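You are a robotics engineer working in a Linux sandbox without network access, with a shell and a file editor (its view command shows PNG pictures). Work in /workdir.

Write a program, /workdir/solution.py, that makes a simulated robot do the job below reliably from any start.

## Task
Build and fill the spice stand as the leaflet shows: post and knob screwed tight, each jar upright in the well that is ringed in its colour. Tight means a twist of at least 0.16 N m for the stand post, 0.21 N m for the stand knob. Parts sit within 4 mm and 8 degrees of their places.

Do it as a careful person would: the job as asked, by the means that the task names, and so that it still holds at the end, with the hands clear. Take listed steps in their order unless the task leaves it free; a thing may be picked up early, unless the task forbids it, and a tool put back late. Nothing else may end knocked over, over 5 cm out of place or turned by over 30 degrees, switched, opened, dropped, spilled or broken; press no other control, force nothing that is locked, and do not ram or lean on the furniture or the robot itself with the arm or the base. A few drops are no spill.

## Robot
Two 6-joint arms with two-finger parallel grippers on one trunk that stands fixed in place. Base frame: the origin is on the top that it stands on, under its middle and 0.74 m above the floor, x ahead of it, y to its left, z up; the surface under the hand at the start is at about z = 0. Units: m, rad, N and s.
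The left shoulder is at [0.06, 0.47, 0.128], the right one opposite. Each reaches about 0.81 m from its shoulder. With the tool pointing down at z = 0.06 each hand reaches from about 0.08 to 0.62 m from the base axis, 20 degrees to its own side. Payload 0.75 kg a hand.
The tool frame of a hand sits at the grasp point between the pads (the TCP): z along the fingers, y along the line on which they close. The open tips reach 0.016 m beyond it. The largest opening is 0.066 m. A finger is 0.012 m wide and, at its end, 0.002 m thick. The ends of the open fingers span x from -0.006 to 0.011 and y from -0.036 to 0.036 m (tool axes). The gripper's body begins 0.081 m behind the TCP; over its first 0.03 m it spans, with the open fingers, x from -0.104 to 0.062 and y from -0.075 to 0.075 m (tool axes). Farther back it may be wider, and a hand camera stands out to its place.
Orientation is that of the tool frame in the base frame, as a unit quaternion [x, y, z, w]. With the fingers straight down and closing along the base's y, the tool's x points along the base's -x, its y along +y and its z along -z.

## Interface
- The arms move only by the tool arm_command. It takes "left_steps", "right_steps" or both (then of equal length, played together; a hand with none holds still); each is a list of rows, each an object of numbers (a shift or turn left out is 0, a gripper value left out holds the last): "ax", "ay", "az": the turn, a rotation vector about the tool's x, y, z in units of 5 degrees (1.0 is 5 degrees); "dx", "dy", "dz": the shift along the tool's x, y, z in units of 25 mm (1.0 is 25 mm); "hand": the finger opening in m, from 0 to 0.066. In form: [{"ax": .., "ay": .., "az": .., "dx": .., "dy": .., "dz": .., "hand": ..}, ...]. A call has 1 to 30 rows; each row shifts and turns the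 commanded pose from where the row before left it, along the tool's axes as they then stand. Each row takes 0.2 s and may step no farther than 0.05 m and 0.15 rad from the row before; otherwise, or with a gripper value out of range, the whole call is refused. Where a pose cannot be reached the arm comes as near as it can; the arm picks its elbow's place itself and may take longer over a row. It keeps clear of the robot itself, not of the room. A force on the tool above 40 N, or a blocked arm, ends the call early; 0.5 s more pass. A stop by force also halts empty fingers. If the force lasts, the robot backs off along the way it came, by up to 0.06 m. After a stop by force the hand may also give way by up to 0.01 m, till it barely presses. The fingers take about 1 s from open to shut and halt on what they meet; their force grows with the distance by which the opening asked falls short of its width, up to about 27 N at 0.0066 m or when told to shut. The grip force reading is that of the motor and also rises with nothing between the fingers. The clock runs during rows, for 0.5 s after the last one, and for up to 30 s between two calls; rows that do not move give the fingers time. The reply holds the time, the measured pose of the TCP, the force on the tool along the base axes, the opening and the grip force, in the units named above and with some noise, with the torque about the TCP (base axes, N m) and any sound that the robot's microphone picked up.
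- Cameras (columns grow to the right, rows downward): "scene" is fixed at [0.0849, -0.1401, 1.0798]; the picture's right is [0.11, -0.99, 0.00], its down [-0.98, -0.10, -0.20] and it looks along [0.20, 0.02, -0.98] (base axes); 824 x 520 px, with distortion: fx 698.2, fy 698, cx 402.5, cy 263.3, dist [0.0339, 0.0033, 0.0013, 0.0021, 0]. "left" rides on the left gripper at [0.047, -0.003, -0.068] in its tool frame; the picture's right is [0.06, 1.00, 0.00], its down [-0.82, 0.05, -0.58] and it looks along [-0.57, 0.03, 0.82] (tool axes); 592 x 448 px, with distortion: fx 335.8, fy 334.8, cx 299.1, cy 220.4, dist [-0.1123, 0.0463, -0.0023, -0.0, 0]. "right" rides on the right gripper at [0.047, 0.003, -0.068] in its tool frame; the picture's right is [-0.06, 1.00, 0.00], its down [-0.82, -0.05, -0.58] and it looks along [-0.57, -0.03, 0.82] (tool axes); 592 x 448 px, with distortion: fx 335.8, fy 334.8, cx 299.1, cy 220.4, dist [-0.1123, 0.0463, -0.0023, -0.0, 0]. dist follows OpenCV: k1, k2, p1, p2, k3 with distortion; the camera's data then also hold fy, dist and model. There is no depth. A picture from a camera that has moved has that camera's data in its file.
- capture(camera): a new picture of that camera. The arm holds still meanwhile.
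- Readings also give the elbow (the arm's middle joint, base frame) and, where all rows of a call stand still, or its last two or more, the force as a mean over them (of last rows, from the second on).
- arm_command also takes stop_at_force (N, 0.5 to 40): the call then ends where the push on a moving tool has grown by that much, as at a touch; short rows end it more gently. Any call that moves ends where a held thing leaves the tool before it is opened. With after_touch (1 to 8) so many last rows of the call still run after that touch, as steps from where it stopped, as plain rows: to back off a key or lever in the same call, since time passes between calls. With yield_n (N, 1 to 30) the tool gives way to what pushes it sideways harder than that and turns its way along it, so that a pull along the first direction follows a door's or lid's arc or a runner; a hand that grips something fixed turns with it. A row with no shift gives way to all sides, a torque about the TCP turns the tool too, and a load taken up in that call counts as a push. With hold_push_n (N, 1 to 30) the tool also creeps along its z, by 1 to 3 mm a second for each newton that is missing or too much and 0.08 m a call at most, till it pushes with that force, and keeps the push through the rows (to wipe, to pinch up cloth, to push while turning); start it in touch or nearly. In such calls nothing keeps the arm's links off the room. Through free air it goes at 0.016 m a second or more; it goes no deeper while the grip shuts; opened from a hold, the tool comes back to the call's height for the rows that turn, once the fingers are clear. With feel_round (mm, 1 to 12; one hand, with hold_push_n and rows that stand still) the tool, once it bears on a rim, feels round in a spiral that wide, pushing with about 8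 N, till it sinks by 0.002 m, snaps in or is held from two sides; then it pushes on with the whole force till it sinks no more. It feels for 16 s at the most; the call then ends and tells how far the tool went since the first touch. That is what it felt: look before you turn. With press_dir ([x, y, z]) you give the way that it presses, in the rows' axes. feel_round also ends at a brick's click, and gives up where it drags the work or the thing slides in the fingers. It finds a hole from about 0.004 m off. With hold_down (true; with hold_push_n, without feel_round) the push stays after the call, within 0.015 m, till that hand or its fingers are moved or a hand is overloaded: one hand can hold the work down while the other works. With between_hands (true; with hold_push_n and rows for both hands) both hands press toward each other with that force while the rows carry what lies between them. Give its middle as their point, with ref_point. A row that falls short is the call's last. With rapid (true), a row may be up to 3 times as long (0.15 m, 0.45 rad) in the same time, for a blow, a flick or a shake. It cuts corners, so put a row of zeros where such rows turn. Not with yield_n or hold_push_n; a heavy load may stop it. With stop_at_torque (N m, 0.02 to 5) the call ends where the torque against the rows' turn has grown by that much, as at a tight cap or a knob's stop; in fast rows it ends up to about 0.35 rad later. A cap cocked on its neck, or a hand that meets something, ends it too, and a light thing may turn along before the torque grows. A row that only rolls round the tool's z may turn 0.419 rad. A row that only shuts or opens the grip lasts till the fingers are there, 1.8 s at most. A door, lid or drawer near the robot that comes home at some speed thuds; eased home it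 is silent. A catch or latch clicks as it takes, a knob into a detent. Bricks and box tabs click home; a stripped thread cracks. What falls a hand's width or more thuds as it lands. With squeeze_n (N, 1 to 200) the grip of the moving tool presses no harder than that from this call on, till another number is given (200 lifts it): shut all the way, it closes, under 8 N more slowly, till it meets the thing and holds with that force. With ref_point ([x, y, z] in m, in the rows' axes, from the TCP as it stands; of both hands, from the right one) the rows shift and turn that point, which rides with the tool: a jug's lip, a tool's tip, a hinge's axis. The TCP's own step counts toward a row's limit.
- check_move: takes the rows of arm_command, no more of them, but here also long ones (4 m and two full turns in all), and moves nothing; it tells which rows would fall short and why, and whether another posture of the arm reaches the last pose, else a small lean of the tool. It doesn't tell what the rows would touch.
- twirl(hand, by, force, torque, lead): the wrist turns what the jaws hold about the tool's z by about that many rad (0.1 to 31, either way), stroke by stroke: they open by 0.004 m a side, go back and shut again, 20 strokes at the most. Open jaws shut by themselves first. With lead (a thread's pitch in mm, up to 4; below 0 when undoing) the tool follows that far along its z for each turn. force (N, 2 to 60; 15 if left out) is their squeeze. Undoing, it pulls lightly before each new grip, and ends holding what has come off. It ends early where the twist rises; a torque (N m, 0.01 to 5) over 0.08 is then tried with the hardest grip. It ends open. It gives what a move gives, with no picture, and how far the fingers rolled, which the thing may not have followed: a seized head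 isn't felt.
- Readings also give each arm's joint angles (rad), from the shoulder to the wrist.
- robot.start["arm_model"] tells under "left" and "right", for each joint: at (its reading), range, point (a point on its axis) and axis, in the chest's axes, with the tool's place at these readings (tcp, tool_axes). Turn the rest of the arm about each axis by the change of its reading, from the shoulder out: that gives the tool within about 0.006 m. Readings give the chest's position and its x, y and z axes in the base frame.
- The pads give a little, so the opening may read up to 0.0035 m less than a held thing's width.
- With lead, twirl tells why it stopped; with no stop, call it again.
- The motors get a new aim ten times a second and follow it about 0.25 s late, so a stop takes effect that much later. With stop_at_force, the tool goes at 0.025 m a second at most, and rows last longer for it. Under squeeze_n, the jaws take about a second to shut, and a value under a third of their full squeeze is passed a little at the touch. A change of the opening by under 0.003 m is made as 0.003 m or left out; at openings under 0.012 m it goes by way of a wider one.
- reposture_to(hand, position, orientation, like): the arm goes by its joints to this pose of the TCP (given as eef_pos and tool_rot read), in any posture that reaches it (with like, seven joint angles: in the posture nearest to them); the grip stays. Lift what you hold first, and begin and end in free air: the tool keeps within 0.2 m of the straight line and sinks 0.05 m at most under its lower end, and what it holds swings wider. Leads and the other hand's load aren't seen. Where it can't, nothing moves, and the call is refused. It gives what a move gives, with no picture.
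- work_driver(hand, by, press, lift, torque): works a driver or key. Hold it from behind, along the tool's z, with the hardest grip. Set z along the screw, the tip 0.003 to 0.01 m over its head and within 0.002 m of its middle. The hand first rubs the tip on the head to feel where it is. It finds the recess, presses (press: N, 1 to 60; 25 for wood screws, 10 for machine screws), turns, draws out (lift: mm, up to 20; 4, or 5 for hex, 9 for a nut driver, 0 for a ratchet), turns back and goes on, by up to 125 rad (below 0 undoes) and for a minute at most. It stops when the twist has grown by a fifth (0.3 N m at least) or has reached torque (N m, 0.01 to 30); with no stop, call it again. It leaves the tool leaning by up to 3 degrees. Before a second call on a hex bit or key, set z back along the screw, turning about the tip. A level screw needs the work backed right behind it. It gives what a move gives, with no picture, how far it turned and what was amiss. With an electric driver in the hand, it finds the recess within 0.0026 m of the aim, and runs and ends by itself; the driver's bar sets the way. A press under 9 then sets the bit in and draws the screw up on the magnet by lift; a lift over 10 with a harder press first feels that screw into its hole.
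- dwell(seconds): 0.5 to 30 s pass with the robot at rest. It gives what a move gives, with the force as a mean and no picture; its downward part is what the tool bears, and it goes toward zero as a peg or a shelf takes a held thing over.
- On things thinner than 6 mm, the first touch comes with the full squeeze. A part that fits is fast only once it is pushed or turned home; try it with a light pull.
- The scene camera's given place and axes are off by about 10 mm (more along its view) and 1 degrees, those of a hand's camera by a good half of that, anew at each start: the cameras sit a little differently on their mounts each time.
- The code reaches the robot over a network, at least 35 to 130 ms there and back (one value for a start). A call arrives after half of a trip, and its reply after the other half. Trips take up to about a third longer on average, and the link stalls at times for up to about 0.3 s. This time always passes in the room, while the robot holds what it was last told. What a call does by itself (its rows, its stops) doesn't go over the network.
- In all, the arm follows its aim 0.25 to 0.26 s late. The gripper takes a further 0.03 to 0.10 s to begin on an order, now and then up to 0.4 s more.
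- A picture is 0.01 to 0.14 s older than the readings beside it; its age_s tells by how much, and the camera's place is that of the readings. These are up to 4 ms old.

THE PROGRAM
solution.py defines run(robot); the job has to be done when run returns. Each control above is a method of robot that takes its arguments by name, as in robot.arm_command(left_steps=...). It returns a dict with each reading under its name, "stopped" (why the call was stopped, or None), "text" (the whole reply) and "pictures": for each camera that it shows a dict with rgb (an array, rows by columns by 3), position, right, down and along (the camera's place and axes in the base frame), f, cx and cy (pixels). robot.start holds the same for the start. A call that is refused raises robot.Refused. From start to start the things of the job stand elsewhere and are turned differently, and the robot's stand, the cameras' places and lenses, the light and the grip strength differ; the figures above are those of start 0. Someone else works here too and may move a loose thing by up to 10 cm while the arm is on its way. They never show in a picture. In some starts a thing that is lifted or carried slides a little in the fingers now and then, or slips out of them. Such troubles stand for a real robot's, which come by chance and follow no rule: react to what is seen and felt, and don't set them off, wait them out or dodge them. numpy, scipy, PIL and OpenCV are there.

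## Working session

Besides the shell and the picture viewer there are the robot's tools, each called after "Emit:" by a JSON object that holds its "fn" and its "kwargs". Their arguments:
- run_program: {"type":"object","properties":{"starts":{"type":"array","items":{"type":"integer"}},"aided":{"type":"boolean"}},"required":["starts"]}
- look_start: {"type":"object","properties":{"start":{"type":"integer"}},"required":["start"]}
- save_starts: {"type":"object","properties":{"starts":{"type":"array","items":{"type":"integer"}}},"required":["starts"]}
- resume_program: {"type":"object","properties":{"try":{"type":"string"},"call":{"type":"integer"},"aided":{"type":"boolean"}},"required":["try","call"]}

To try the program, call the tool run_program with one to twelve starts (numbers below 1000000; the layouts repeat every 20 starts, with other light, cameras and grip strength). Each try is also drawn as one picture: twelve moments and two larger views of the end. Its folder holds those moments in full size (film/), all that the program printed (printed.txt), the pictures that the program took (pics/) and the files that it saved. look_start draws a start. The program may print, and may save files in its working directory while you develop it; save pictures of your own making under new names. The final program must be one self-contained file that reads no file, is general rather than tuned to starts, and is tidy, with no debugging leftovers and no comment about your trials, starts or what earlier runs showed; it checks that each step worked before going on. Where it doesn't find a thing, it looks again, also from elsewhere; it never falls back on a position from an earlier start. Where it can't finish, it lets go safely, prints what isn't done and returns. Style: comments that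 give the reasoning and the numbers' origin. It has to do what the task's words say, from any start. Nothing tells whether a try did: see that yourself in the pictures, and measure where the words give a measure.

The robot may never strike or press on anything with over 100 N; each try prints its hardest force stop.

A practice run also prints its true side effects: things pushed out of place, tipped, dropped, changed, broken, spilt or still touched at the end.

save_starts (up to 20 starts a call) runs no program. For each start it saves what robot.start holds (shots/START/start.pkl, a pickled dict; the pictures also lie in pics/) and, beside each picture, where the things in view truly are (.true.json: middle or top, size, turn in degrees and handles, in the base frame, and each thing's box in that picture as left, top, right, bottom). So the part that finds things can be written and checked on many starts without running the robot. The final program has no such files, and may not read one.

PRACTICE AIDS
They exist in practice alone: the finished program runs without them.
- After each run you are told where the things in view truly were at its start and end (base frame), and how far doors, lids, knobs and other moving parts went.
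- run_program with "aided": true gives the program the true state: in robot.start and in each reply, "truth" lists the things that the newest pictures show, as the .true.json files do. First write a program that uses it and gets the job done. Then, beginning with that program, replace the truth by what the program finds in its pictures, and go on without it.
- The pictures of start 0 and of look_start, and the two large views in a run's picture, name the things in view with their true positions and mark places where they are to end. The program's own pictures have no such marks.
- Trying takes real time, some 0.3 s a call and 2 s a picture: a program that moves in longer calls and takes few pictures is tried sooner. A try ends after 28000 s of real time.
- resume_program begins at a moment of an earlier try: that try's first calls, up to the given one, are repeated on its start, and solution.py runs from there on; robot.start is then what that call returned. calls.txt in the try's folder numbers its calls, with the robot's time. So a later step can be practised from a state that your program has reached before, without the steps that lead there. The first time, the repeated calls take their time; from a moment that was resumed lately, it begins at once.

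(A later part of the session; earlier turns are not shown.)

```bash
cd /workdir && ls && cat build.sh && cat src/a_base.py src/b_parts.py
```

```text
__pycache__
build.sh
dbg.py
exp.py
geo.py
kin.py
lib.py
m1.py
mont.py
pics
runs
shots
solution.py
src
start0
t1.py
t2.py
t3.py
t4.py
t5.py
t6.py
tmp
v0.py
#!/bin/bash
cd /workdir; cat src/*.py > lib.py; cp lib.py solution.py; [ -n "$1" ] && cat "$1" >> solution.py; python3 -m py_compile solution.py
"""Build and fill the spice stand.

The leaflet's order: post onto the foot, six jars into the foot, tier onto the post, knob onto
the post, five jars into the tier.

The arms' readings are millimetres and degrees off, so the program first calibrates each hand:
its camera against its fingers, and its joints against the coloured rings of the foot. Every part
is then found by fitting its outline to a hand camera's picture: before it is gripped, while it
is held, and after it is let go.

Lengths are in m and angles in rad. A pose is a 4 x 4 matrix. The parts' sizes and colours were
measured in the hand cameras' pictures, the gripper's in the robot's description and in pictures.
"""
import itertools

import cv2
import numpy as np
from scipy.optimize import least_squares
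from scipy.spatial.transform import Rotation

UP = np.array([0.0, 0.0, 1.0])
DEG = np.pi / 180


class Trouble(Exception):
    """A step did not work; the message says what was seen or felt."""


# ---------------------------------------------------------------------------------------------
# Poses

def pose(rot=None, at=(0, 0, 0)):
    T = np.eye(4)
    T[:3, 3] = at
    if rot is not None:
        T[:3, :3] = rot
    return T


def shift(x=0.0, y=0.0, z=0.0):
    return pose(at=(x, y, z))


def rot_y(a):
    return np.array([[np.cos(a), 0, np.sin(a)], [0, 1, 0], [-np.sin(a), 0, np.cos(a)]])


def rot_z(a):
    return np.array([[np.cos(a), -np.sin(a), 0], [np.sin(a), np.cos(a), 0], [0, 0, 1]])


def inverse(T):
    return pose(T[:3, :3].T, -T[:3, :3].T @ T[:3, 3])


def apply(T, points):
    return np.asarray(points) @ T[:3, :3].T + T[:3, 3]


def from_vector(x):
    """The pose of a shift x[:3] and a rotation vector x[3:]."""
    return pose(cv2.Rodrigues(np.array(x[3:], float))[0], x[:3])


def to_vector(T):
    return np.r_[T[:3, 3], Rotation.from_matrix(T[:3, :3]).as_rotvec()]


def blend(A, B, share):
    """The pose that lies this share of the way from A to B."""
    turn = to_vector(inverse(A) @ B)[3:] * share
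    return pose(A[:3, :3] @ cv2.Rodrigues(turn)[0], A[:3, 3] + share * (B[:3, 3] - A[:3, 3]))


def unit(v):
    return v / (np.linalg.norm(v, axis=-1, keepdims=True) + 1e-12)


def wrap(a):
    return (a + np.pi) % (2 * np.pi) - np.pi


def bearing(v):
    return np.arctan2(v[1], v[0])


def lean(T):
    """The angle between a pose's z axis and the vertical."""
    return np.arccos(np.clip(T[2, 2], -1, 1))


def apart(A, B):
    """The distance between two poses, seen from above."""
    return np.linalg.norm(A[:2, 3] - B[:2, 3])


def turn_onto(a, b):
    """The smallest rotation that takes the direction a to the direction b."""
    axis = np.cross(a, b)
    return cv2.Rodrigues(unit(axis) * np.arctan2(np.linalg.norm(axis), a @ b))[0]


def circle(n):
    a = np.linspace(0, 2 * np.pi, n, endpoint=False)
    return np.c_[np.cos(a), np.sin(a), np.zeros(n)]


def facing(heading, tilt=0.0):
    """Tool axes with the fingers down and the camera looking toward `heading`; a positive
    `tilt` swings the fingertips that way too. The pads stay upright."""
    return rot_z(heading) @ rot_y(-tilt) @ np.diag([-1.0, 1.0, -1.0])


# ---------------------------------------------------------------------------------------------
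# What the parts look like

# Mean RGB of each surface in the hand cameras' pictures.
PAINTS = {
    "green": (50, 98, 47), "white": (175, 168, 155), "red": (135, 36, 30),
    "blue": (38, 65, 125), "yellow": (185, 148, 42), "brown": (88, 60, 42),
    "pink": (175, 102, 118), "orange": (180, 85, 30), "purple": (88, 52, 118),
    "black": (40, 39, 38), "teal": (38, 105, 102), "wood": (126, 94, 54),
    "steel": (108, 106, 102), "finger": (30, 29, 28),
}


def tint(rgb):
    """Colour without brightness. The 6 grey levels added keep dark, grainy pixels neutral."""
    rgb = np.asarray(rgb, np.float32) + 6
    return rgb / rgb.sum(-1, keepdims=True)


def likeness(rgb, paint):
    """0 to 1: how well pixels match a paint. Colour casts move the tint by up to 0.03 and thin
    or glossy faces as much again; light and shade change the brightness by a factor of two."""
    paint = np.asarray(paint, np.float32)
    off_tint = ((tint(rgb) - tint(paint)) ** 2).sum(-1) / 0.065 ** 2
    off_light = np.log((rgb.sum(-1) + 30) / (paint.sum(-1) + 30)) ** 2 / 0.5 ** 2
    return np.nan_to_num(np.exp(-0.5 * (off_tint + off_light)))


# Each model below tells, for an eye at a given place in its frame, the edges that show: points
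# on them, their directions, the direction into the painted side, and that side's paint.

class Plate:
    """A round plate with ringed wells. Its frame is in the middle of its top face, turned as in
    the leaflet's view from above."""
    RING_IN, RING_OUT = 0.0232, 0.0284
    behind = PAINTS["wood"]

    def __init__(self, name, colours, first, pitch, radius, height, depth):
        self.name, self.colours = name, colours
        self.radius, self.height, self.depth = radius, height, depth
        self.wells = dict(zip(colours, pitch * circle(len(colours)) @ rot_z(first).T))

    def edges(self, eye):
        out = np.tile(circle(48), (len(self.colours), 1))
        middles = np.repeat(list(self.wells.values()), 48, axis=0)
        paints = np.repeat([PAINTS[c] for c in self.colours], 48, axis=0)
        return middles + self.RING_OUT * out, np.cross(UP, out), -out, paints


class Turned:
    """A part that is round about its z axis, with its frame in the middle of its underside.
    `outline` runs from the bottom up as (radius, height, paint of the face that follows), in mm;
    glass and faces of no fixed look have no paint."""
    behind = None

    def __init__(self, name, outline):
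        self.name = name
        self.corners = np.array([(r, z) for r, z, _ in outline]) / 1000
        self.paints = [paint for _, _, paint in outline]
        self.radius, self.height = self.corners.max(axis=0)

    def radius_at(self, z):
        r, h = self.corners.T
        return np.interp(z, h + 1e-7 * np.arange(len(h)), r, left=0, right=0)

    def hides(self, points, eye):
        """Whether the part stands between these points and the eye."""
        steps = np.arange(0.001, 0.12, 0.002)[:, None]
        way = points[:, None] + steps * unit(eye - points)[:, None]
        inside = np.hypot(way[..., 0], way[..., 1]) < self.radius_at(way[..., 2]) - 0.0003
        return inside.any(axis=1)

    def faces(self, eye, n):
        """For each face: points round its two ends, and which of them look toward the eye."""
        out = circle(n) @ rot_z(bearing(eye)).T
        for (r0, z0), (r1, z1), paint in zip(self.corners, self.corners[1:], self.paints):
            low, high = r0 * out + z0 * UP, r1 * out + z1 * UP
            front = (((z1 - z0) * out + (r0 - r1) * UP) * (eye - low)).sum(axis=1) > 0
            yield low, high, front, paint

    def edges(self, eye, n=48):
        found = []
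        faces = list(self.faces(eye, n))
        for face, next_face in zip(faces, faces[1:]):
            rim = face[1]
            for (low, high, front, paint), other, sign in ((face, next_face, -1),
                                                           (next_face, face, 1)):
                # A rim shows where the next face is turned away or has another paint.
                shows = front & (~other[2] | (other[3] != paint))
                if paint and shows.any():
                    found.append((rim[shows], unit(np.cross(UP, rim))[shows],
                                  sign * unit(high - low)[shows], paint))
        far = np.hypot(eye[0], eye[1])
        for (r0, z0), (r1, z1), paint in zip(self.corners, self.corners[1:], self.paints):
            if paint and r0 == r1 and far > 1.05 * r0:
                z = np.arange(z0 + 0.0015, z1 - 0.001, 0.12 / n)[:, None]
                for sign in (1, -1):
                    out = rot_z(bearing(eye) + sign * np.arccos(r0 / far))[:, 0]
                    found.append((r0 * out + z * UP, 0 * z + UP, 0 * z - out, paint))
        points, along, inward = (np.vstack([f[i] for f in found]) for i in range(3))
        paints = np.vstack([np.tile(PAINTS[f[3]], (len(f[0]), 1)) for f in found])
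        seen = ~self.hides(points, eye)
        return points[seen], along[seen], inward[seen], paints[seen]

    def patches(self, eye):
        """Points in the middle of the painted faces that show, and their paints."""
        found = [(low[front] + share * (high - low)[front], paint)
                 for low, high, front, paint in self.faces(eye, 10) for share in (0.25, 0.75)
                 if paint and np.linalg.norm(high[0] - low[0]) > 0.009]
        points = np.vstack([f[0] for f in found])
        paints = np.vstack([np.tile(PAINTS[f[1]], (len(f[0]), 1)) for f in found])
        seen = ~self.hides(points, eye)
        return points[seen], paints[seen]


class Fingers:
    """The two fingers at a given opening, in the tool frame. Each is a wedge that widens and
    thickens from its tip back; its inner face slopes away from the middle."""
    TIP = 0.0146
    behind = None

    def __init__(self, gap):
        self.gap = gap

    def section(self, back, side):
        """One finger's corners this far back from its tip: inner far, inner near, outer near,
        outer far (near is the camera's side)."""
        far, near = -0.0011 - 0.361 * back, 0.0088 + 0.202 * back
        inner = self.gap / 2 - 0.0001 + 0.102 * back
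        outer = self.gap / 2 + min(0.0018 + 0.441 * back, 0.030)
        return np.array([(x, side * y, self.TIP - back) for x, y in
                         ((far, inner), (near, inner), (near, outer), (far, outer))])

    def edges(self, eye):
        found = []
        for side in (1, -1):
            tip, back = self.section(0, side), self.section(0.045, side)
            for a, b, inward, n in ((tip[0], back[0], (0, side, 0), 20),
                                    (tip[0], tip[1], (0, side, 0), 10),
                                    (tip[2], back[2], (-1, 0, 0), 20)):
                share = np.linspace(0.1, 0.9, n)[:, None]
                found.append((a + share * (b - a), 0 * share + unit(b - a), 0 * share + inward))
        points, along, inward = (np.vstack([f[i] for f in found]) for i in range(3))
        return points, along, inward, np.tile(PAINTS["finger"], (len(points), 1))


FOOT = Plate("foot", ("green", "white", "red", "blue", "yellow", "brown"), first=0.0,
             pitch=0.066, radius=0.098, height=0.030, depth=0.018)
TIER = Plate("tier", ("pink", "orange", "purple", "black", "teal"), first=18 * DEG,
             pitch=0.057, radius=0.088, height=0.020, depth=0.014)
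POST = Turned("post", [(0, 0, None), (11, 0, "wood"), (11, 101, None), (21, 101, "steel"),
                       (21, 105, "steel"), (4, 105, None), (4, 139, None), (0, 139, None)])
KNOB = Turned("knob", [(0, 0, "black"), (10, 0, "black"), (10, 18, "black"), (16, 18, "black"),
                       (16, 34, "black"), (13, 37, "black"), (0, 37, None)])
JARS = {c: Turned(c + " jar", [(0, 0, None), (20, 0, None), (20, 13, c), (20, 48, None),
                               (19.5, 58, c), (19.5, 75, c), (18, 76.5, c), (0, 76.5, None)])
        for c in FOOT.colours + TIER.colours}
```

```bash
cd /workdir && cat src/c_vision.py && cat dbg.py && cat t6.py
```

```text
# ---------------------------------------------------------------------------------------------
# Finding and measuring parts in pictures

class View:
    """One picture. `pose` is the camera's, with x to the right, y down and z along the view."""

    def __init__(self, picture):
        self.lens = {k: picture[k] for k in ("f", "fy", "cx", "cy", "dist")}
        self.rgb = cv2.GaussianBlur(picture["rgb"].astype(np.float32), (0, 0), 0.6)
        u, _, v = np.linalg.svd(np.array([picture[k] for k in ("right", "down", "along")]).T)
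        self.pose = pose(u @ v, picture["position"])

    def project(self, points):
        """Pixels of points given in the camera's frame; those far out of view land outside."""
        depth = np.maximum(points[..., 2], 1e-3)
        x, y = np.clip(points[..., 0] / depth, -2, 2), np.clip(points[..., 1] / depth, -2, 2)
        k1, k2, p1, p2, k3 = self.lens["dist"]
        r = x * x + y * y
        gain = 1 + r * (k1 + r * (k2 + r * k3))
        u = x * gain + 2 * p1 * x * y + p2 * (r + 2 * x * x)
        v = y * gain + p1 * (r + 2 * y * y) + 2 * p2 * x * y
        return np.stack([self.lens["cx"] + self.lens["f"] * u,
                         self.lens["cy"] + self.lens["fy"] * v], axis=-1)

    def pixels(self, points):
        return self.project(apply(inverse(self.pose), points))

    def colours(self, pixels, image=None):
        """The picture at these pixels (rows by columns by 2); NaN where nothing can be seen."""
        return cv2.remap(self.rgb if image is None else image, pixels.astype(np.float32), None,
                         cv2.INTER_LINEAR, borderValue=(np.nan,) * 4)

    def blank(self, points):
        """Blot out the convex thing with these corners, so that its edges mislead no fit."""
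        mask = np.zeros(self.rgb.shape[:2], np.uint8)
        hull = cv2.convexHull(self.pixels(points).round().astype(np.int32))
        cv2.fillConvexPoly(mask, hull, 1)
        self.rgb[cv2.dilate(mask, np.ones((5, 5), np.uint8)) > 0] = np.nan


def edge_pixels(view, to_camera, points, along, inward):
    """Where edge points fall in the picture, and the normals there, away from the paint."""
    at = view.project(to_camera(points))
    along = unit(view.project(to_camera(points + 1e-4 * along)) - at)
    normal = np.stack([-along[..., 1], along[..., 0]], axis=-1)
    inward = view.project(to_camera(points + 1e-3 * inward)) - at
    return at, normal * -np.sign((normal * inward).sum(-1, keepdims=True))


def nearest_edges(view, at, normal, reach, paints, behind):
    """Look up to `reach` pixels along each normal for a step with the right paint on its inner
    side. Gives each step's offset, its merit (0 to 1), and whether that place was in sight."""
    s = np.arange(-reach - 2.5, reach + 2.6, 0.5)
    line = at[:, None] + s[:, None] * normal[:, None]
    across = (normal[:, ::-1] * (1, -1))[:, None]
    rgb = sum(view.colours(line + k * across) for k in (-1, 0, 1)) / 3
    step = np.nan_to_num(np.linalg.norm(rgb[:, 4:] - rgb[:, :-4], axis=2))[:, 2:-2]
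    before, here, after = step[:, :-2], step[:, 1:-1], step[:, 2:]
    inner, outer, s = rgb[:, 1:-9], rgb[:, 9:-1], s[5:-5]
    # A step of a tenth of the brightness is a full edge: grain stays below a third of that.
    contrast = np.minimum(here / (0.05 * np.linalg.norm(inner + outer, axis=2) + 4), 1)
    merit = ((here > before) & (here >= after)) * contrast ** 2 * likeness(inner, paints[:, None])
    if behind is not None:
        merit *= np.sqrt(likeness(outer, behind))
    merit = np.nan_to_num(merit)
    best = np.arange(len(at)), (merit * np.exp(-0.5 * (s / reach) ** 2)).argmax(axis=1)
    vertex = (before - after)[best] / ((before - 2 * here + after)[best] - 1e-6)
    in_sight = np.isfinite(rgb[:, len(s) // 2 + 2:len(s) // 2 + 9, 0]).all(axis=1)
    return s[best[1]] + 0.25 * vertex, merit[best], in_sight


class Fit:
    """A model's pose in a picture: how many of its edge points were met within a pixel, which
    share of those in sight that is, and the covariance of the pose in the model's own frame."""

    def __init__(self, T, hits=0, share=0.0, covariance=None):
        self.pose, self.hits, self.share, self.covariance = T, hits, share, covariance


def fit_edges(view, model, guess, spread, reaches=(6, 4, 2.5, 1.5)):
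    """Draw the model's edges onto the picture's. `spread` tells how far, in the model's frame,
    each of the six pose values may be from the guess."""
    start, spread, x = inverse(view.pose) @ guess, np.array(spread, float), np.zeros(6)
    for reach in reaches:
        T = start @ from_vector(x)
        points, along, inward, paints = model.edges(inverse(T)[:3, 3])
        at, normal = edge_pixels(view, lambda p: apply(T, p), points, along, inward)
        offset, merit, in_sight = nearest_edges(view, at, normal, reach, paints, model.behind)
        met = merit > 0.15
        if met.sum() < 12:
            return Fit(guess)
        points, normal, seen = points[met], normal[met], (at + offset[:, None] * normal)[met]

        def misses(x):
            return ((view.project(apply(start @ from_vector(x), points)) - seen) * normal).sum(1)

        miss = misses(x)
        slope = np.array([misses(x + 1e-5 * e) - miss for e in np.eye(6)]).T / 1e-5
        change = np.zeros(6)
        for width in (reach, reach / 2, reach / 3, reach / 4):
            # Neighbouring points share their errors, so each counts as good to 1 px only.
            weight = np.sqrt(merit[met]) / (1 + ((miss + slope @ change) / width) ** 2)
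            knowledge = (slope.T * weight) @ slope + np.diag(spread ** -2)
            change = -np.linalg.solve(knowledge, (slope.T * weight) @ miss + x / spread ** 2)
        x = x + change
    hits = int((abs(misses(x)) < 1).sum())
    return Fit(guess @ from_vector(x), hits, hits / max(in_sight.sum(), hits, 1),
               np.linalg.inv(knowledge))


def ring_candidates(top, colour, cell):
    """The likeliest middles (cell indices, merit) of a ring in a picture taken as from above."""
    off = np.nan_to_num(tint(top) - tint(PAINTS["wood"]))
    paint = tint(PAINTS[colour]) - tint(PAINTS["wood"])
    length = np.linalg.norm(paint)
    # A thin ring blurs into the wood round it: rate each pixel as a mixture of the two.
    along = off @ (paint / length)
    aside = (off ** 2).sum(-1) - along ** 2
    share = np.clip(along / length, 0, 1) * np.exp(-0.5 * aside / (0.025 + 0.15 * length) ** 2)
    share = np.pad(share, 20)
    widened = cv2.dilate(share, np.ones((3, 3)))

    def moved(image, by):
        i, j = 20 + np.round(by[:2] / cell).astype(int)
        return image[i:i + top.shape[0], j:j + top.shape[1]]

    # In each direction the paint must be on the ring and neither inside nor outside it.
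    merit = sum(np.clip(moved(widened, 0.0258 * d) - 0.1 - np.maximum(
        moved(share, 0.017 * d), moved(share, 0.034 * d)), 0, 0.3) for d in circle(16)) / 4.8
    merit = cv2.GaussianBlur(merit, (0, 0), 1)
    peaks = np.argwhere((merit == cv2.dilate(merit, np.ones((15, 15)))) & (merit > 0.2))
    return sorted(((p, merit[tuple(p)]) for p in peaks), key=lambda c: -c[1])[:4]


def find_plate(view, plate, height, region):
    """Search a region (x from, x to, y from, y to) for a level plate with its top at about this
    height. The vivid rings give the guess; all the rings give the fit."""
    cell = 0.002
    x, y = np.meshgrid(np.arange(*region[:2], cell), np.arange(*region[2:], cell), indexing="ij")
    top = view.colours(view.pixels(np.stack([x, y, 0 * x + height], axis=-1)))
    rings = [(complex(*plate.wells[c][:2]), complex(x[tuple(p)], y[tuple(p)]), merit)
             for c in plate.colours if c not in ("white", "black", "brown")
             for p, merit in ring_candidates(top, c, cell)]
    guesses = {}
    for (well_a, seen_a, _), (well_b, seen_b, _) in itertools.combinations(rings, 2):
        turn = (seen_b - seen_a) / (well_b - well_a) if well_a != well_b else 0
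        if 0.8 < abs(turn) < 1.25:
            middle = seen_a - turn * well_a
            agree = tuple(r for r in rings if abs(middle + turn * r[0] - r[1]) < 0.012)
            guesses[agree] = pose(rot_z(np.angle(turn)), (middle.real, middle.imag, height))
    fits = [Fit(None)]
    for agree in sorted(guesses, key=lambda g: -sum(r[2] ** 2 for r in g))[:3]:
        wells = np.array([(r[0].real, r[0].imag, 0) for r in agree])
        seen = view.pixels([(r[1].real, r[1].imag, height) for r in agree])

        def misses(v):
            drawn = view.pixels(apply(guesses[agree] @ from_vector(v), wells))
            return np.r_[(drawn - seen).ravel(), v[2] / 0.02, v[3:5] / 0.04]

        guess = guesses[agree] @ from_vector(least_squares(misses, np.zeros(6)).x)
        fits.append(fit_edges(view, plate, guess, [0.03] * 3 + [0.1] * 3, (8, 5, 3, 2, 1.5)))
    return max(fits, key=lambda f: f.hits)


def edge_maps(view, scale):
    """The picture at a smaller scale, and its edges (0 to 1) in eight directions, spread by a
    pixel so that a guess which is half a grid step off still meets them."""
    small = cv2.resize(view.rgb, None, fx=scale, fy=scale, interpolation=cv2.INTER_AREA)
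    light = np.log(small + 20)
    du, dv = (np.nan_to_num(cv2.Sobel(light, -1, *d)) / 4 for d in ((1, 0), (0, 1)))
    maps = []
    for c, s, _ in circle(16)[:8]:
        across = np.linalg.norm(c * du + s * dv, axis=2)
        along = np.linalg.norm(s * du - c * dv, axis=2)
        maps.append(cv2.dilate(np.clip((across - 2 * along - 0.03) / 0.12, 0, 1), np.ones((3, 3))))
    return small, np.array(maps)


def rate_guesses(view, part, feet, axes, step):
    """Rate (0 to 1) many guesses of a turned part's place and axis by their edges and paint."""
    to_camera = inverse(view.pose)
    feet, axes = apply(to_camera, feet), axes @ to_camera[:3, :3].T
    middles = feet + axes * part.height / 2
    distance = np.linalg.norm(middles, axis=1)
    scale = min(1.0, 2.2 * np.median(distance) / (step * view.lens["f"]))
    small, maps = edge_maps(view, scale)
    ratings = np.zeros(len(feet))
    in_view = (abs(view.project(middles) / view.rgb.shape[1::-1] - 0.5) < 0.6).all(axis=1)
    # The part looks the same from all round, so guesses seen at one elevation share one outline.
    rise = -(middles * axes).sum(axis=1) / distance
    toward = unit(-middles - (rise * distance)[:, None] * axes)
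    frames = np.stack([toward, np.cross(axes, toward), axes], axis=1)
    band = np.round(np.arcsin(np.clip(rise, -1, 1)) / (8 * DEG))
    for b in np.unique(band[in_view]):
        k = np.flatnonzero(in_view & (band == b))[:30000]
        eye = np.median(distance[k]) * rot_y(-b * 8 * DEG)[:, 0] + UP * part.height / 2

        def placed(points):
            return feet[k, None] + points @ frames[k]

        points, paints = part.patches(eye)
        if len(points) < 2:
            continue
        rgb = view.colours((view.project(placed(points)) + 0.5) * scale - 0.5, small)
        # A few unseen points are always counted, so that a sliver of a part can't rate well.
        paint = likeness(rgb, paints).sum(axis=1) / (np.isfinite(rgb[..., 0]).sum(axis=1) + 3)
        k, paint = k[paint > 0.2], paint[paint > 0.2]
        if len(k):
            at, normal = edge_pixels(view, placed, *part.edges(eye, 24)[:3])
            at = (at + 0.5) * scale - 0.5
            seen = np.isfinite(view.colours(at, small)[..., 0])
            u, v = np.clip(at.round(), 0, np.array(small.shape[1::-1]) - 1).astype(int).T
            way = np.round(np.arctan2(normal[..., 1], normal[..., 0]) / (np.pi / 8)).astype(int)
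            edges = (maps[way.T % 8, v, u].T * seen).sum(axis=1) / (seen.sum(axis=1) + 8)
            ratings[k] = edges * np.sqrt(paint)
    return ratings


def paint_seen(view, part, T):
    """How well the faces of a part at this pose match its paint, and which jar colour is nearest
    to them."""
    points, paints = part.patches(apply(inverse(T), view.pose[:3, 3]))
    rgb = view.colours(view.pixels(apply(T, points))[None])[0] if len(points) else np.zeros((0, 3))
    seen = np.isfinite(rgb[:, 0])
    if seen.sum() < 3:
        return 0.0, None
    nearest = max(JARS, key=lambda c: likeness(rgb[seen], PAINTS[c]).mean())
    return likeness(rgb[seen], paints[seen]).mean(), nearest


def find_turned(view, part, feet, axes, step, spread):
    """The best fit of a turned part among guesses that lie about `step` apart, or None."""
    ratings = rate_guesses(view, part, feet, axes, step)
    fits = []
    for _ in range(4):
        k = ratings.argmax()
        if ratings[k] < 0.15:
            break
        guess = pose(turn_onto(UP, axes[k]), feet[k])
        reach = max(3.0, step * view.lens["f"] / np.linalg.norm(feet[k] - view.pose[:3, 3]))
        fit = fit_edges(view, part, guess, spread, (reach, reach / 2 + 1, 3, 2, 1.5))
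        fit.paint, colour = paint_seen(view, part, fit.pose)
        if fit.hits >= 25 and fit.paint > 0.3 and JARS.get(colour if part in JARS.values() else None, part) is part:
            fits.append(fit)
            if fit.share > 0.75:
                break
        tops_apart = np.linalg.norm(feet - feet[k] + part.height * (axes - axes[k]), axis=1)
        ratings[np.maximum(np.linalg.norm(feet - feet[k], axis=1), tops_apart) < 2.1 * step] = 0
    return max(fits, key=lambda f: f.share * f.paint ** 0.5, default=None)


import pickle, json, time, sys, glob
from lib import *
np.set_printoptions(precision=4, suppress=True, linewidth=200)
def M(ims,c,out,sc=0.75,rot=True):
    ims=[cv2.resize(np.ascontiguousarray((i[::-1,::-1] if rot else i)[:,:,::-1]),None,fx=sc,fy=sc,interpolation=cv2.INTER_AREA if sc<1 else cv2.INTER_CUBIC) for i in ims]
    while len(ims)%c: ims.append(ims[0]*0)
    cv2.imwrite(out,np.vstack([np.hstack(ims[i:i+c]) for i in range(0,len(ims),c)]))
def draw(im,v,model,T,col=(0,255,255),sc=1):
    P=model.edges(apply(inverse(T),v.pose[:3,3]))[0]
    for q in v.pixels(apply(T,P)): cv2.circle(im,tuple(((q+.5)*sc-.5).round().astype(int).tolist()),1,col,-1)
def big(rgb,sc=2): return cv2.resize(rgb,None,fx=sc,fy=sc,interpolation=cv2.INTER_CUBIC)
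def loadpic(path):
    d=json.load(open(path[:-4]+'.json')); d['rgb']=cv2.imread(path)[:,:,::-1].copy(); return d
def readpose(r,h): return pose(Rotation.from_quat(r[h+'_tool_rot']).as_matrix(),r[h+'_eef_pos'])
def grid(x0,x1,y0,y1,z,step):
    x,y=np.meshgrid(np.arange(x0,x1,step),np.arange(y0,y1,step)); F=np.c_[x.ravel(),y.ravel(),0*x.ravel()+z]; return F,0*F+UP
from dbg import *
# finger fit from the start pictures of all layouts
ims=[]
for s in range(20):
    d=pickle.load(open(f'shots/{s}/start.pkl','rb'))
    for h in ('left','right'):
        v=View(d['pictures'][h]); T=readpose(d,h)
        t=time.time()
        fs=[fit_edges(v,Fingers(0.066),T@shift(x,y,0),[0.01]*3+[0.008]*3,(30,20,12,6,3,1.5)) for x,y in ((0,0),(.008,0),(-.008,0),(0,.008),(0,-.008))]
        f=max(fs,key=lambda f:f.hits); e=to_vector(inverse(T)@f.pose)
        print(s,h,[x.hits for x in fs],round(f.share,2),(e[:3]*1000).round(1),(e[3:]/DEG).round(2),(np.sqrt(np.diag(f.covariance))*1000).round(1),round(time.time()-t,2))
```

```bash
cd /workdir && cat kin.py exp.py t3.py; cat mont.py
```

```text
from geo import *
def rz(a): c,s=np.cos(a),np.sin(a); return np.array([[c,-s,0],[s,c,0],[0,0,1.]])
def ry(a): c,s=np.cos(a),np.sin(a); return np.array([[c,0,s],[0,1,0],[-s,0,c]])
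SH={'left':np.array([0.06,0.47,0.128]),'right':np.array([0.06,-0.47,0.128])}
L1=np.hypot(0.05955,0.3);A1=np.arctan2(0.05955,0.3);L2=0.3;L3=0.1997
def fk(h,q,all=False):
    R1=rz(q[0]);R2=R1@ry(q[1]);e=SH[h]+R2@[0.05955,0,0.3];R3=R2@ry(q[2]);w=e+R3[:,2]*L2
    R4=R3@rz(q[3]);R5=R4@ry(q[4]);R6=R5@rz(q[5]);p=w+R6[:,2]*L3
    if all: return p,R6,np.array([SH[h],SH[h],e,w,w,w]),np.array([R1[:,2],R2[:,1],R3[:,1],R4[:,2],R5[:,1],R6[:,2]])
    return p,R6
def ik(h,p,R):
    w=p-R[:,2]*L3-SH[h];D=np.linalg.norm(w);q0=np.arctan2(w[1],w[0])
    b=np.arccos(np.clip((D*D-L1*L1-L2*L2)/(2*L1*L2),-1,1))
    u=np.arccos(w[2]/D)-np.arctan2(L2*np.sin(b),L1+L2*np.cos(b))
    M=(rz(q0)@ry(u+b)).T@R
    return np.array([q0,u-A1,b+A1,np.arctan2(M[1,2],M[0,2]),np.arccos(M[2,2]),np.arctan2(M[2,1],-M[2,0])]),D
def pose(r,h):
    return np.array(r[h+'_eef_pos']), Ro.from_quat(r[h+'_tool_rot']).as_matrix()
def down(yaw, tilt=0.0):
    return rz(np.radians(yaw))@ry(-np.radians(tilt))@np.diag([-1,1,-1.])
def rows(p0,R0,p1,R1,step=0.03,rs=0.13):
    rv=Ro.from_matrix(R0.T@R1).as_rotvec()
    n=int(max(1,np.ceil(np.linalg.norm(p1-p0)/step),np.ceil(np.linalg.norm(rv)/rs)))
    out=[];R=R0
    for i in range(n):
        d=R.T@(p1-p0)/n/0.025; a=np.degrees(rv/n)/5
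        out.append(dict(dx=d[0],dy=d[1],dz=d[2],ax=a[0],ay=a[1],az=a[2]))
        R=R@Ro.from_rotvec(rv/n).as_matrix()
    return [{k:float(v) for k,v in o.items()} for o in out]
from kin import *
class Bot:
    def __init__(s,robot):
        s.robot=robot;s.r=robot.start;s.cmd={h:pose(s.r,h) for h in ('left','right')};s.log=[];s.truth={}
        s.upd(s.r)
    def upd(s,r):
        for t in r.get('truth',[]): s.truth[t['name'].split()[0] if t['name'].endswith('jar') else t['name'].split()[-1]]=t
    def at(s,n): return np.array(s.truth[n]['centre'])
    def call(s,name,**k):
        s.r=getattr(s.robot,name)(**k); s.upd(s.r); return s.r
    def go(s,h,p,R,step=0.03,**k):
        p=np.array(p,float); rw=rows(*s.cmd[h],p,R,step)
        while rw:
            s.call('arm_command',**{h+'_steps':rw[:30]},**k); rw=rw[30:]
        s.cmd[h]=(p,R)
        s.log.append(('go',h,p,R,{k:v for k,v in s.r.items() if k not in('pictures','truth')}))
        if s.r['stopped']: print('STOP',s.r['stopped'])
    def grip(s,h,g,**k):
        s.call('arm_command',**{h+'_steps':[dict(hand=g),{}]},**k)
    def cap(s,c,tag=''):
        q=s.robot.capture(camera=c); s.upd(q)
        s.log.append(('cap',c,tag,q['pictures'][c],{k:v for k,v in s.r.items() if k not in('pictures','truth')},dict(s.truth)))
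        return q['pictures'][c]
    def save(s): pickle.dump(s.log,open('log.pkl','wb'))
from v0 import *
D=pickle.load(open('tmp/cal.pkl','rb'))
def grav(h,q):
    p,R,pts,ax=fk(h,q,True); S,e,w=pts[0],pts[2],pts[3]
    ms=[(0.8,S+0.65*(e-S),1),(0.9,e+0.55*(w-e),2),(0.75,w+R@[-0.005,0,0.09],5)]
    return np.array([sum(np.cross(c-pts[j],[0,0,-9.81*m])@ax[j] for m,c,top in ms if j<=top) for j in range(6)])
for s in D:
  for h in ('right','left'):
    O=[o for o in D[s] if o['h']==h and o['nm']=='foot' and o['n']>150]
    G=np.array([grav(h,o['q']) for o in O])
    def pred(x,o,g):
        dq=x[6:12]+x[12:18]*g+x[18:24]*np.tanh(g/0.03)
        T0=frame(*fk(h,o['q'])[::-1]); T1=frame(*fk(h,o['q']+dq)[::-1])
        return T1@inv(T0)@o['cam']@twist(x[:6])@o['T']
    def res(x,sig,raw=False):
        E=np.array([untwist(inv(o['W']@twist(x[24:30]))@pred(x,o,g)) for o,g in zip(O,G)])
        if raw: return E
        return np.r_[(E/([0.0007]*3+[0.003]*3)).ravel(),x/sig]
    for name,k,bl in (('offs',1e-6,1e-6),('+sag',0.02,1e-6),('+back',0.02,0.01)):
        sig=np.r_[[0.005]*3,[0.01]*3,[0.03]*6,[k]*6,[bl]*6,0.0004,0.0004,0.0005,1e-6,1e-6,0.005]
        x=least_squares(res,np.zeros(30),args=(sig,),x_scale=sig).x; E=res(x,sig,True)
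        print(s,h,len(O),name,'rms',(E[:,:3].std(0)*1000).round(2),np.degrees(E[:,3:].std(0)).round(2),'cam',(x[:3]*1000).round(1),np.degrees(x[3:6]).round(1),'off',np.degrees(x[6:12]).round(1),'k',np.degrees(x[13:17]).round(2),'b',np.degrees(x[21:24]).round(2))
print(G.round(2)[:4])
import sys
from PIL import Image, ImageDraw
def mont(files,out,cols=3,rot=False,scale=1.0,crop=None):
    ims=[Image.open(f).convert('RGB') for f in files]
    if crop: ims=[i.crop(crop) for i in ims]
    if rot: ims=[i.rotate(180) for i in ims]
    w=int(max(i.width for i in ims)*scale);h=int(max(i.height for i in ims)*scale)
    M=Image.new('RGB',(w*cols,h*((len(ims)+cols-1)//cols)))
    for k,i in enumerate(ims):
        i=i.resize((int(i.width*scale),int(i.height*scale)),Image.LANCZOS)
        ImageDraw.Draw(i).text((3,3),files[k].split('/')[-1],fill=(255,255,0))
        M.paste(i,(w*(k%cols),h*(k//cols)))
    M.save(out)
if __name__=='__main__':
    import argparse
    a=argparse.ArgumentParser();a.add_argument('out');a.add_argument('files',nargs='+');a.add_argument('-c',type=int,default=3);a.add_argument('-r',action='store_true');a.add_argument('-s',type=float,default=1);a.add_argument('--crop')
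    a=a.parse_args(); mont(a.files,a.out,a.c,a.r,a.s,tuple(map(int,a.crop.split(','))) if a.crop else None)
```

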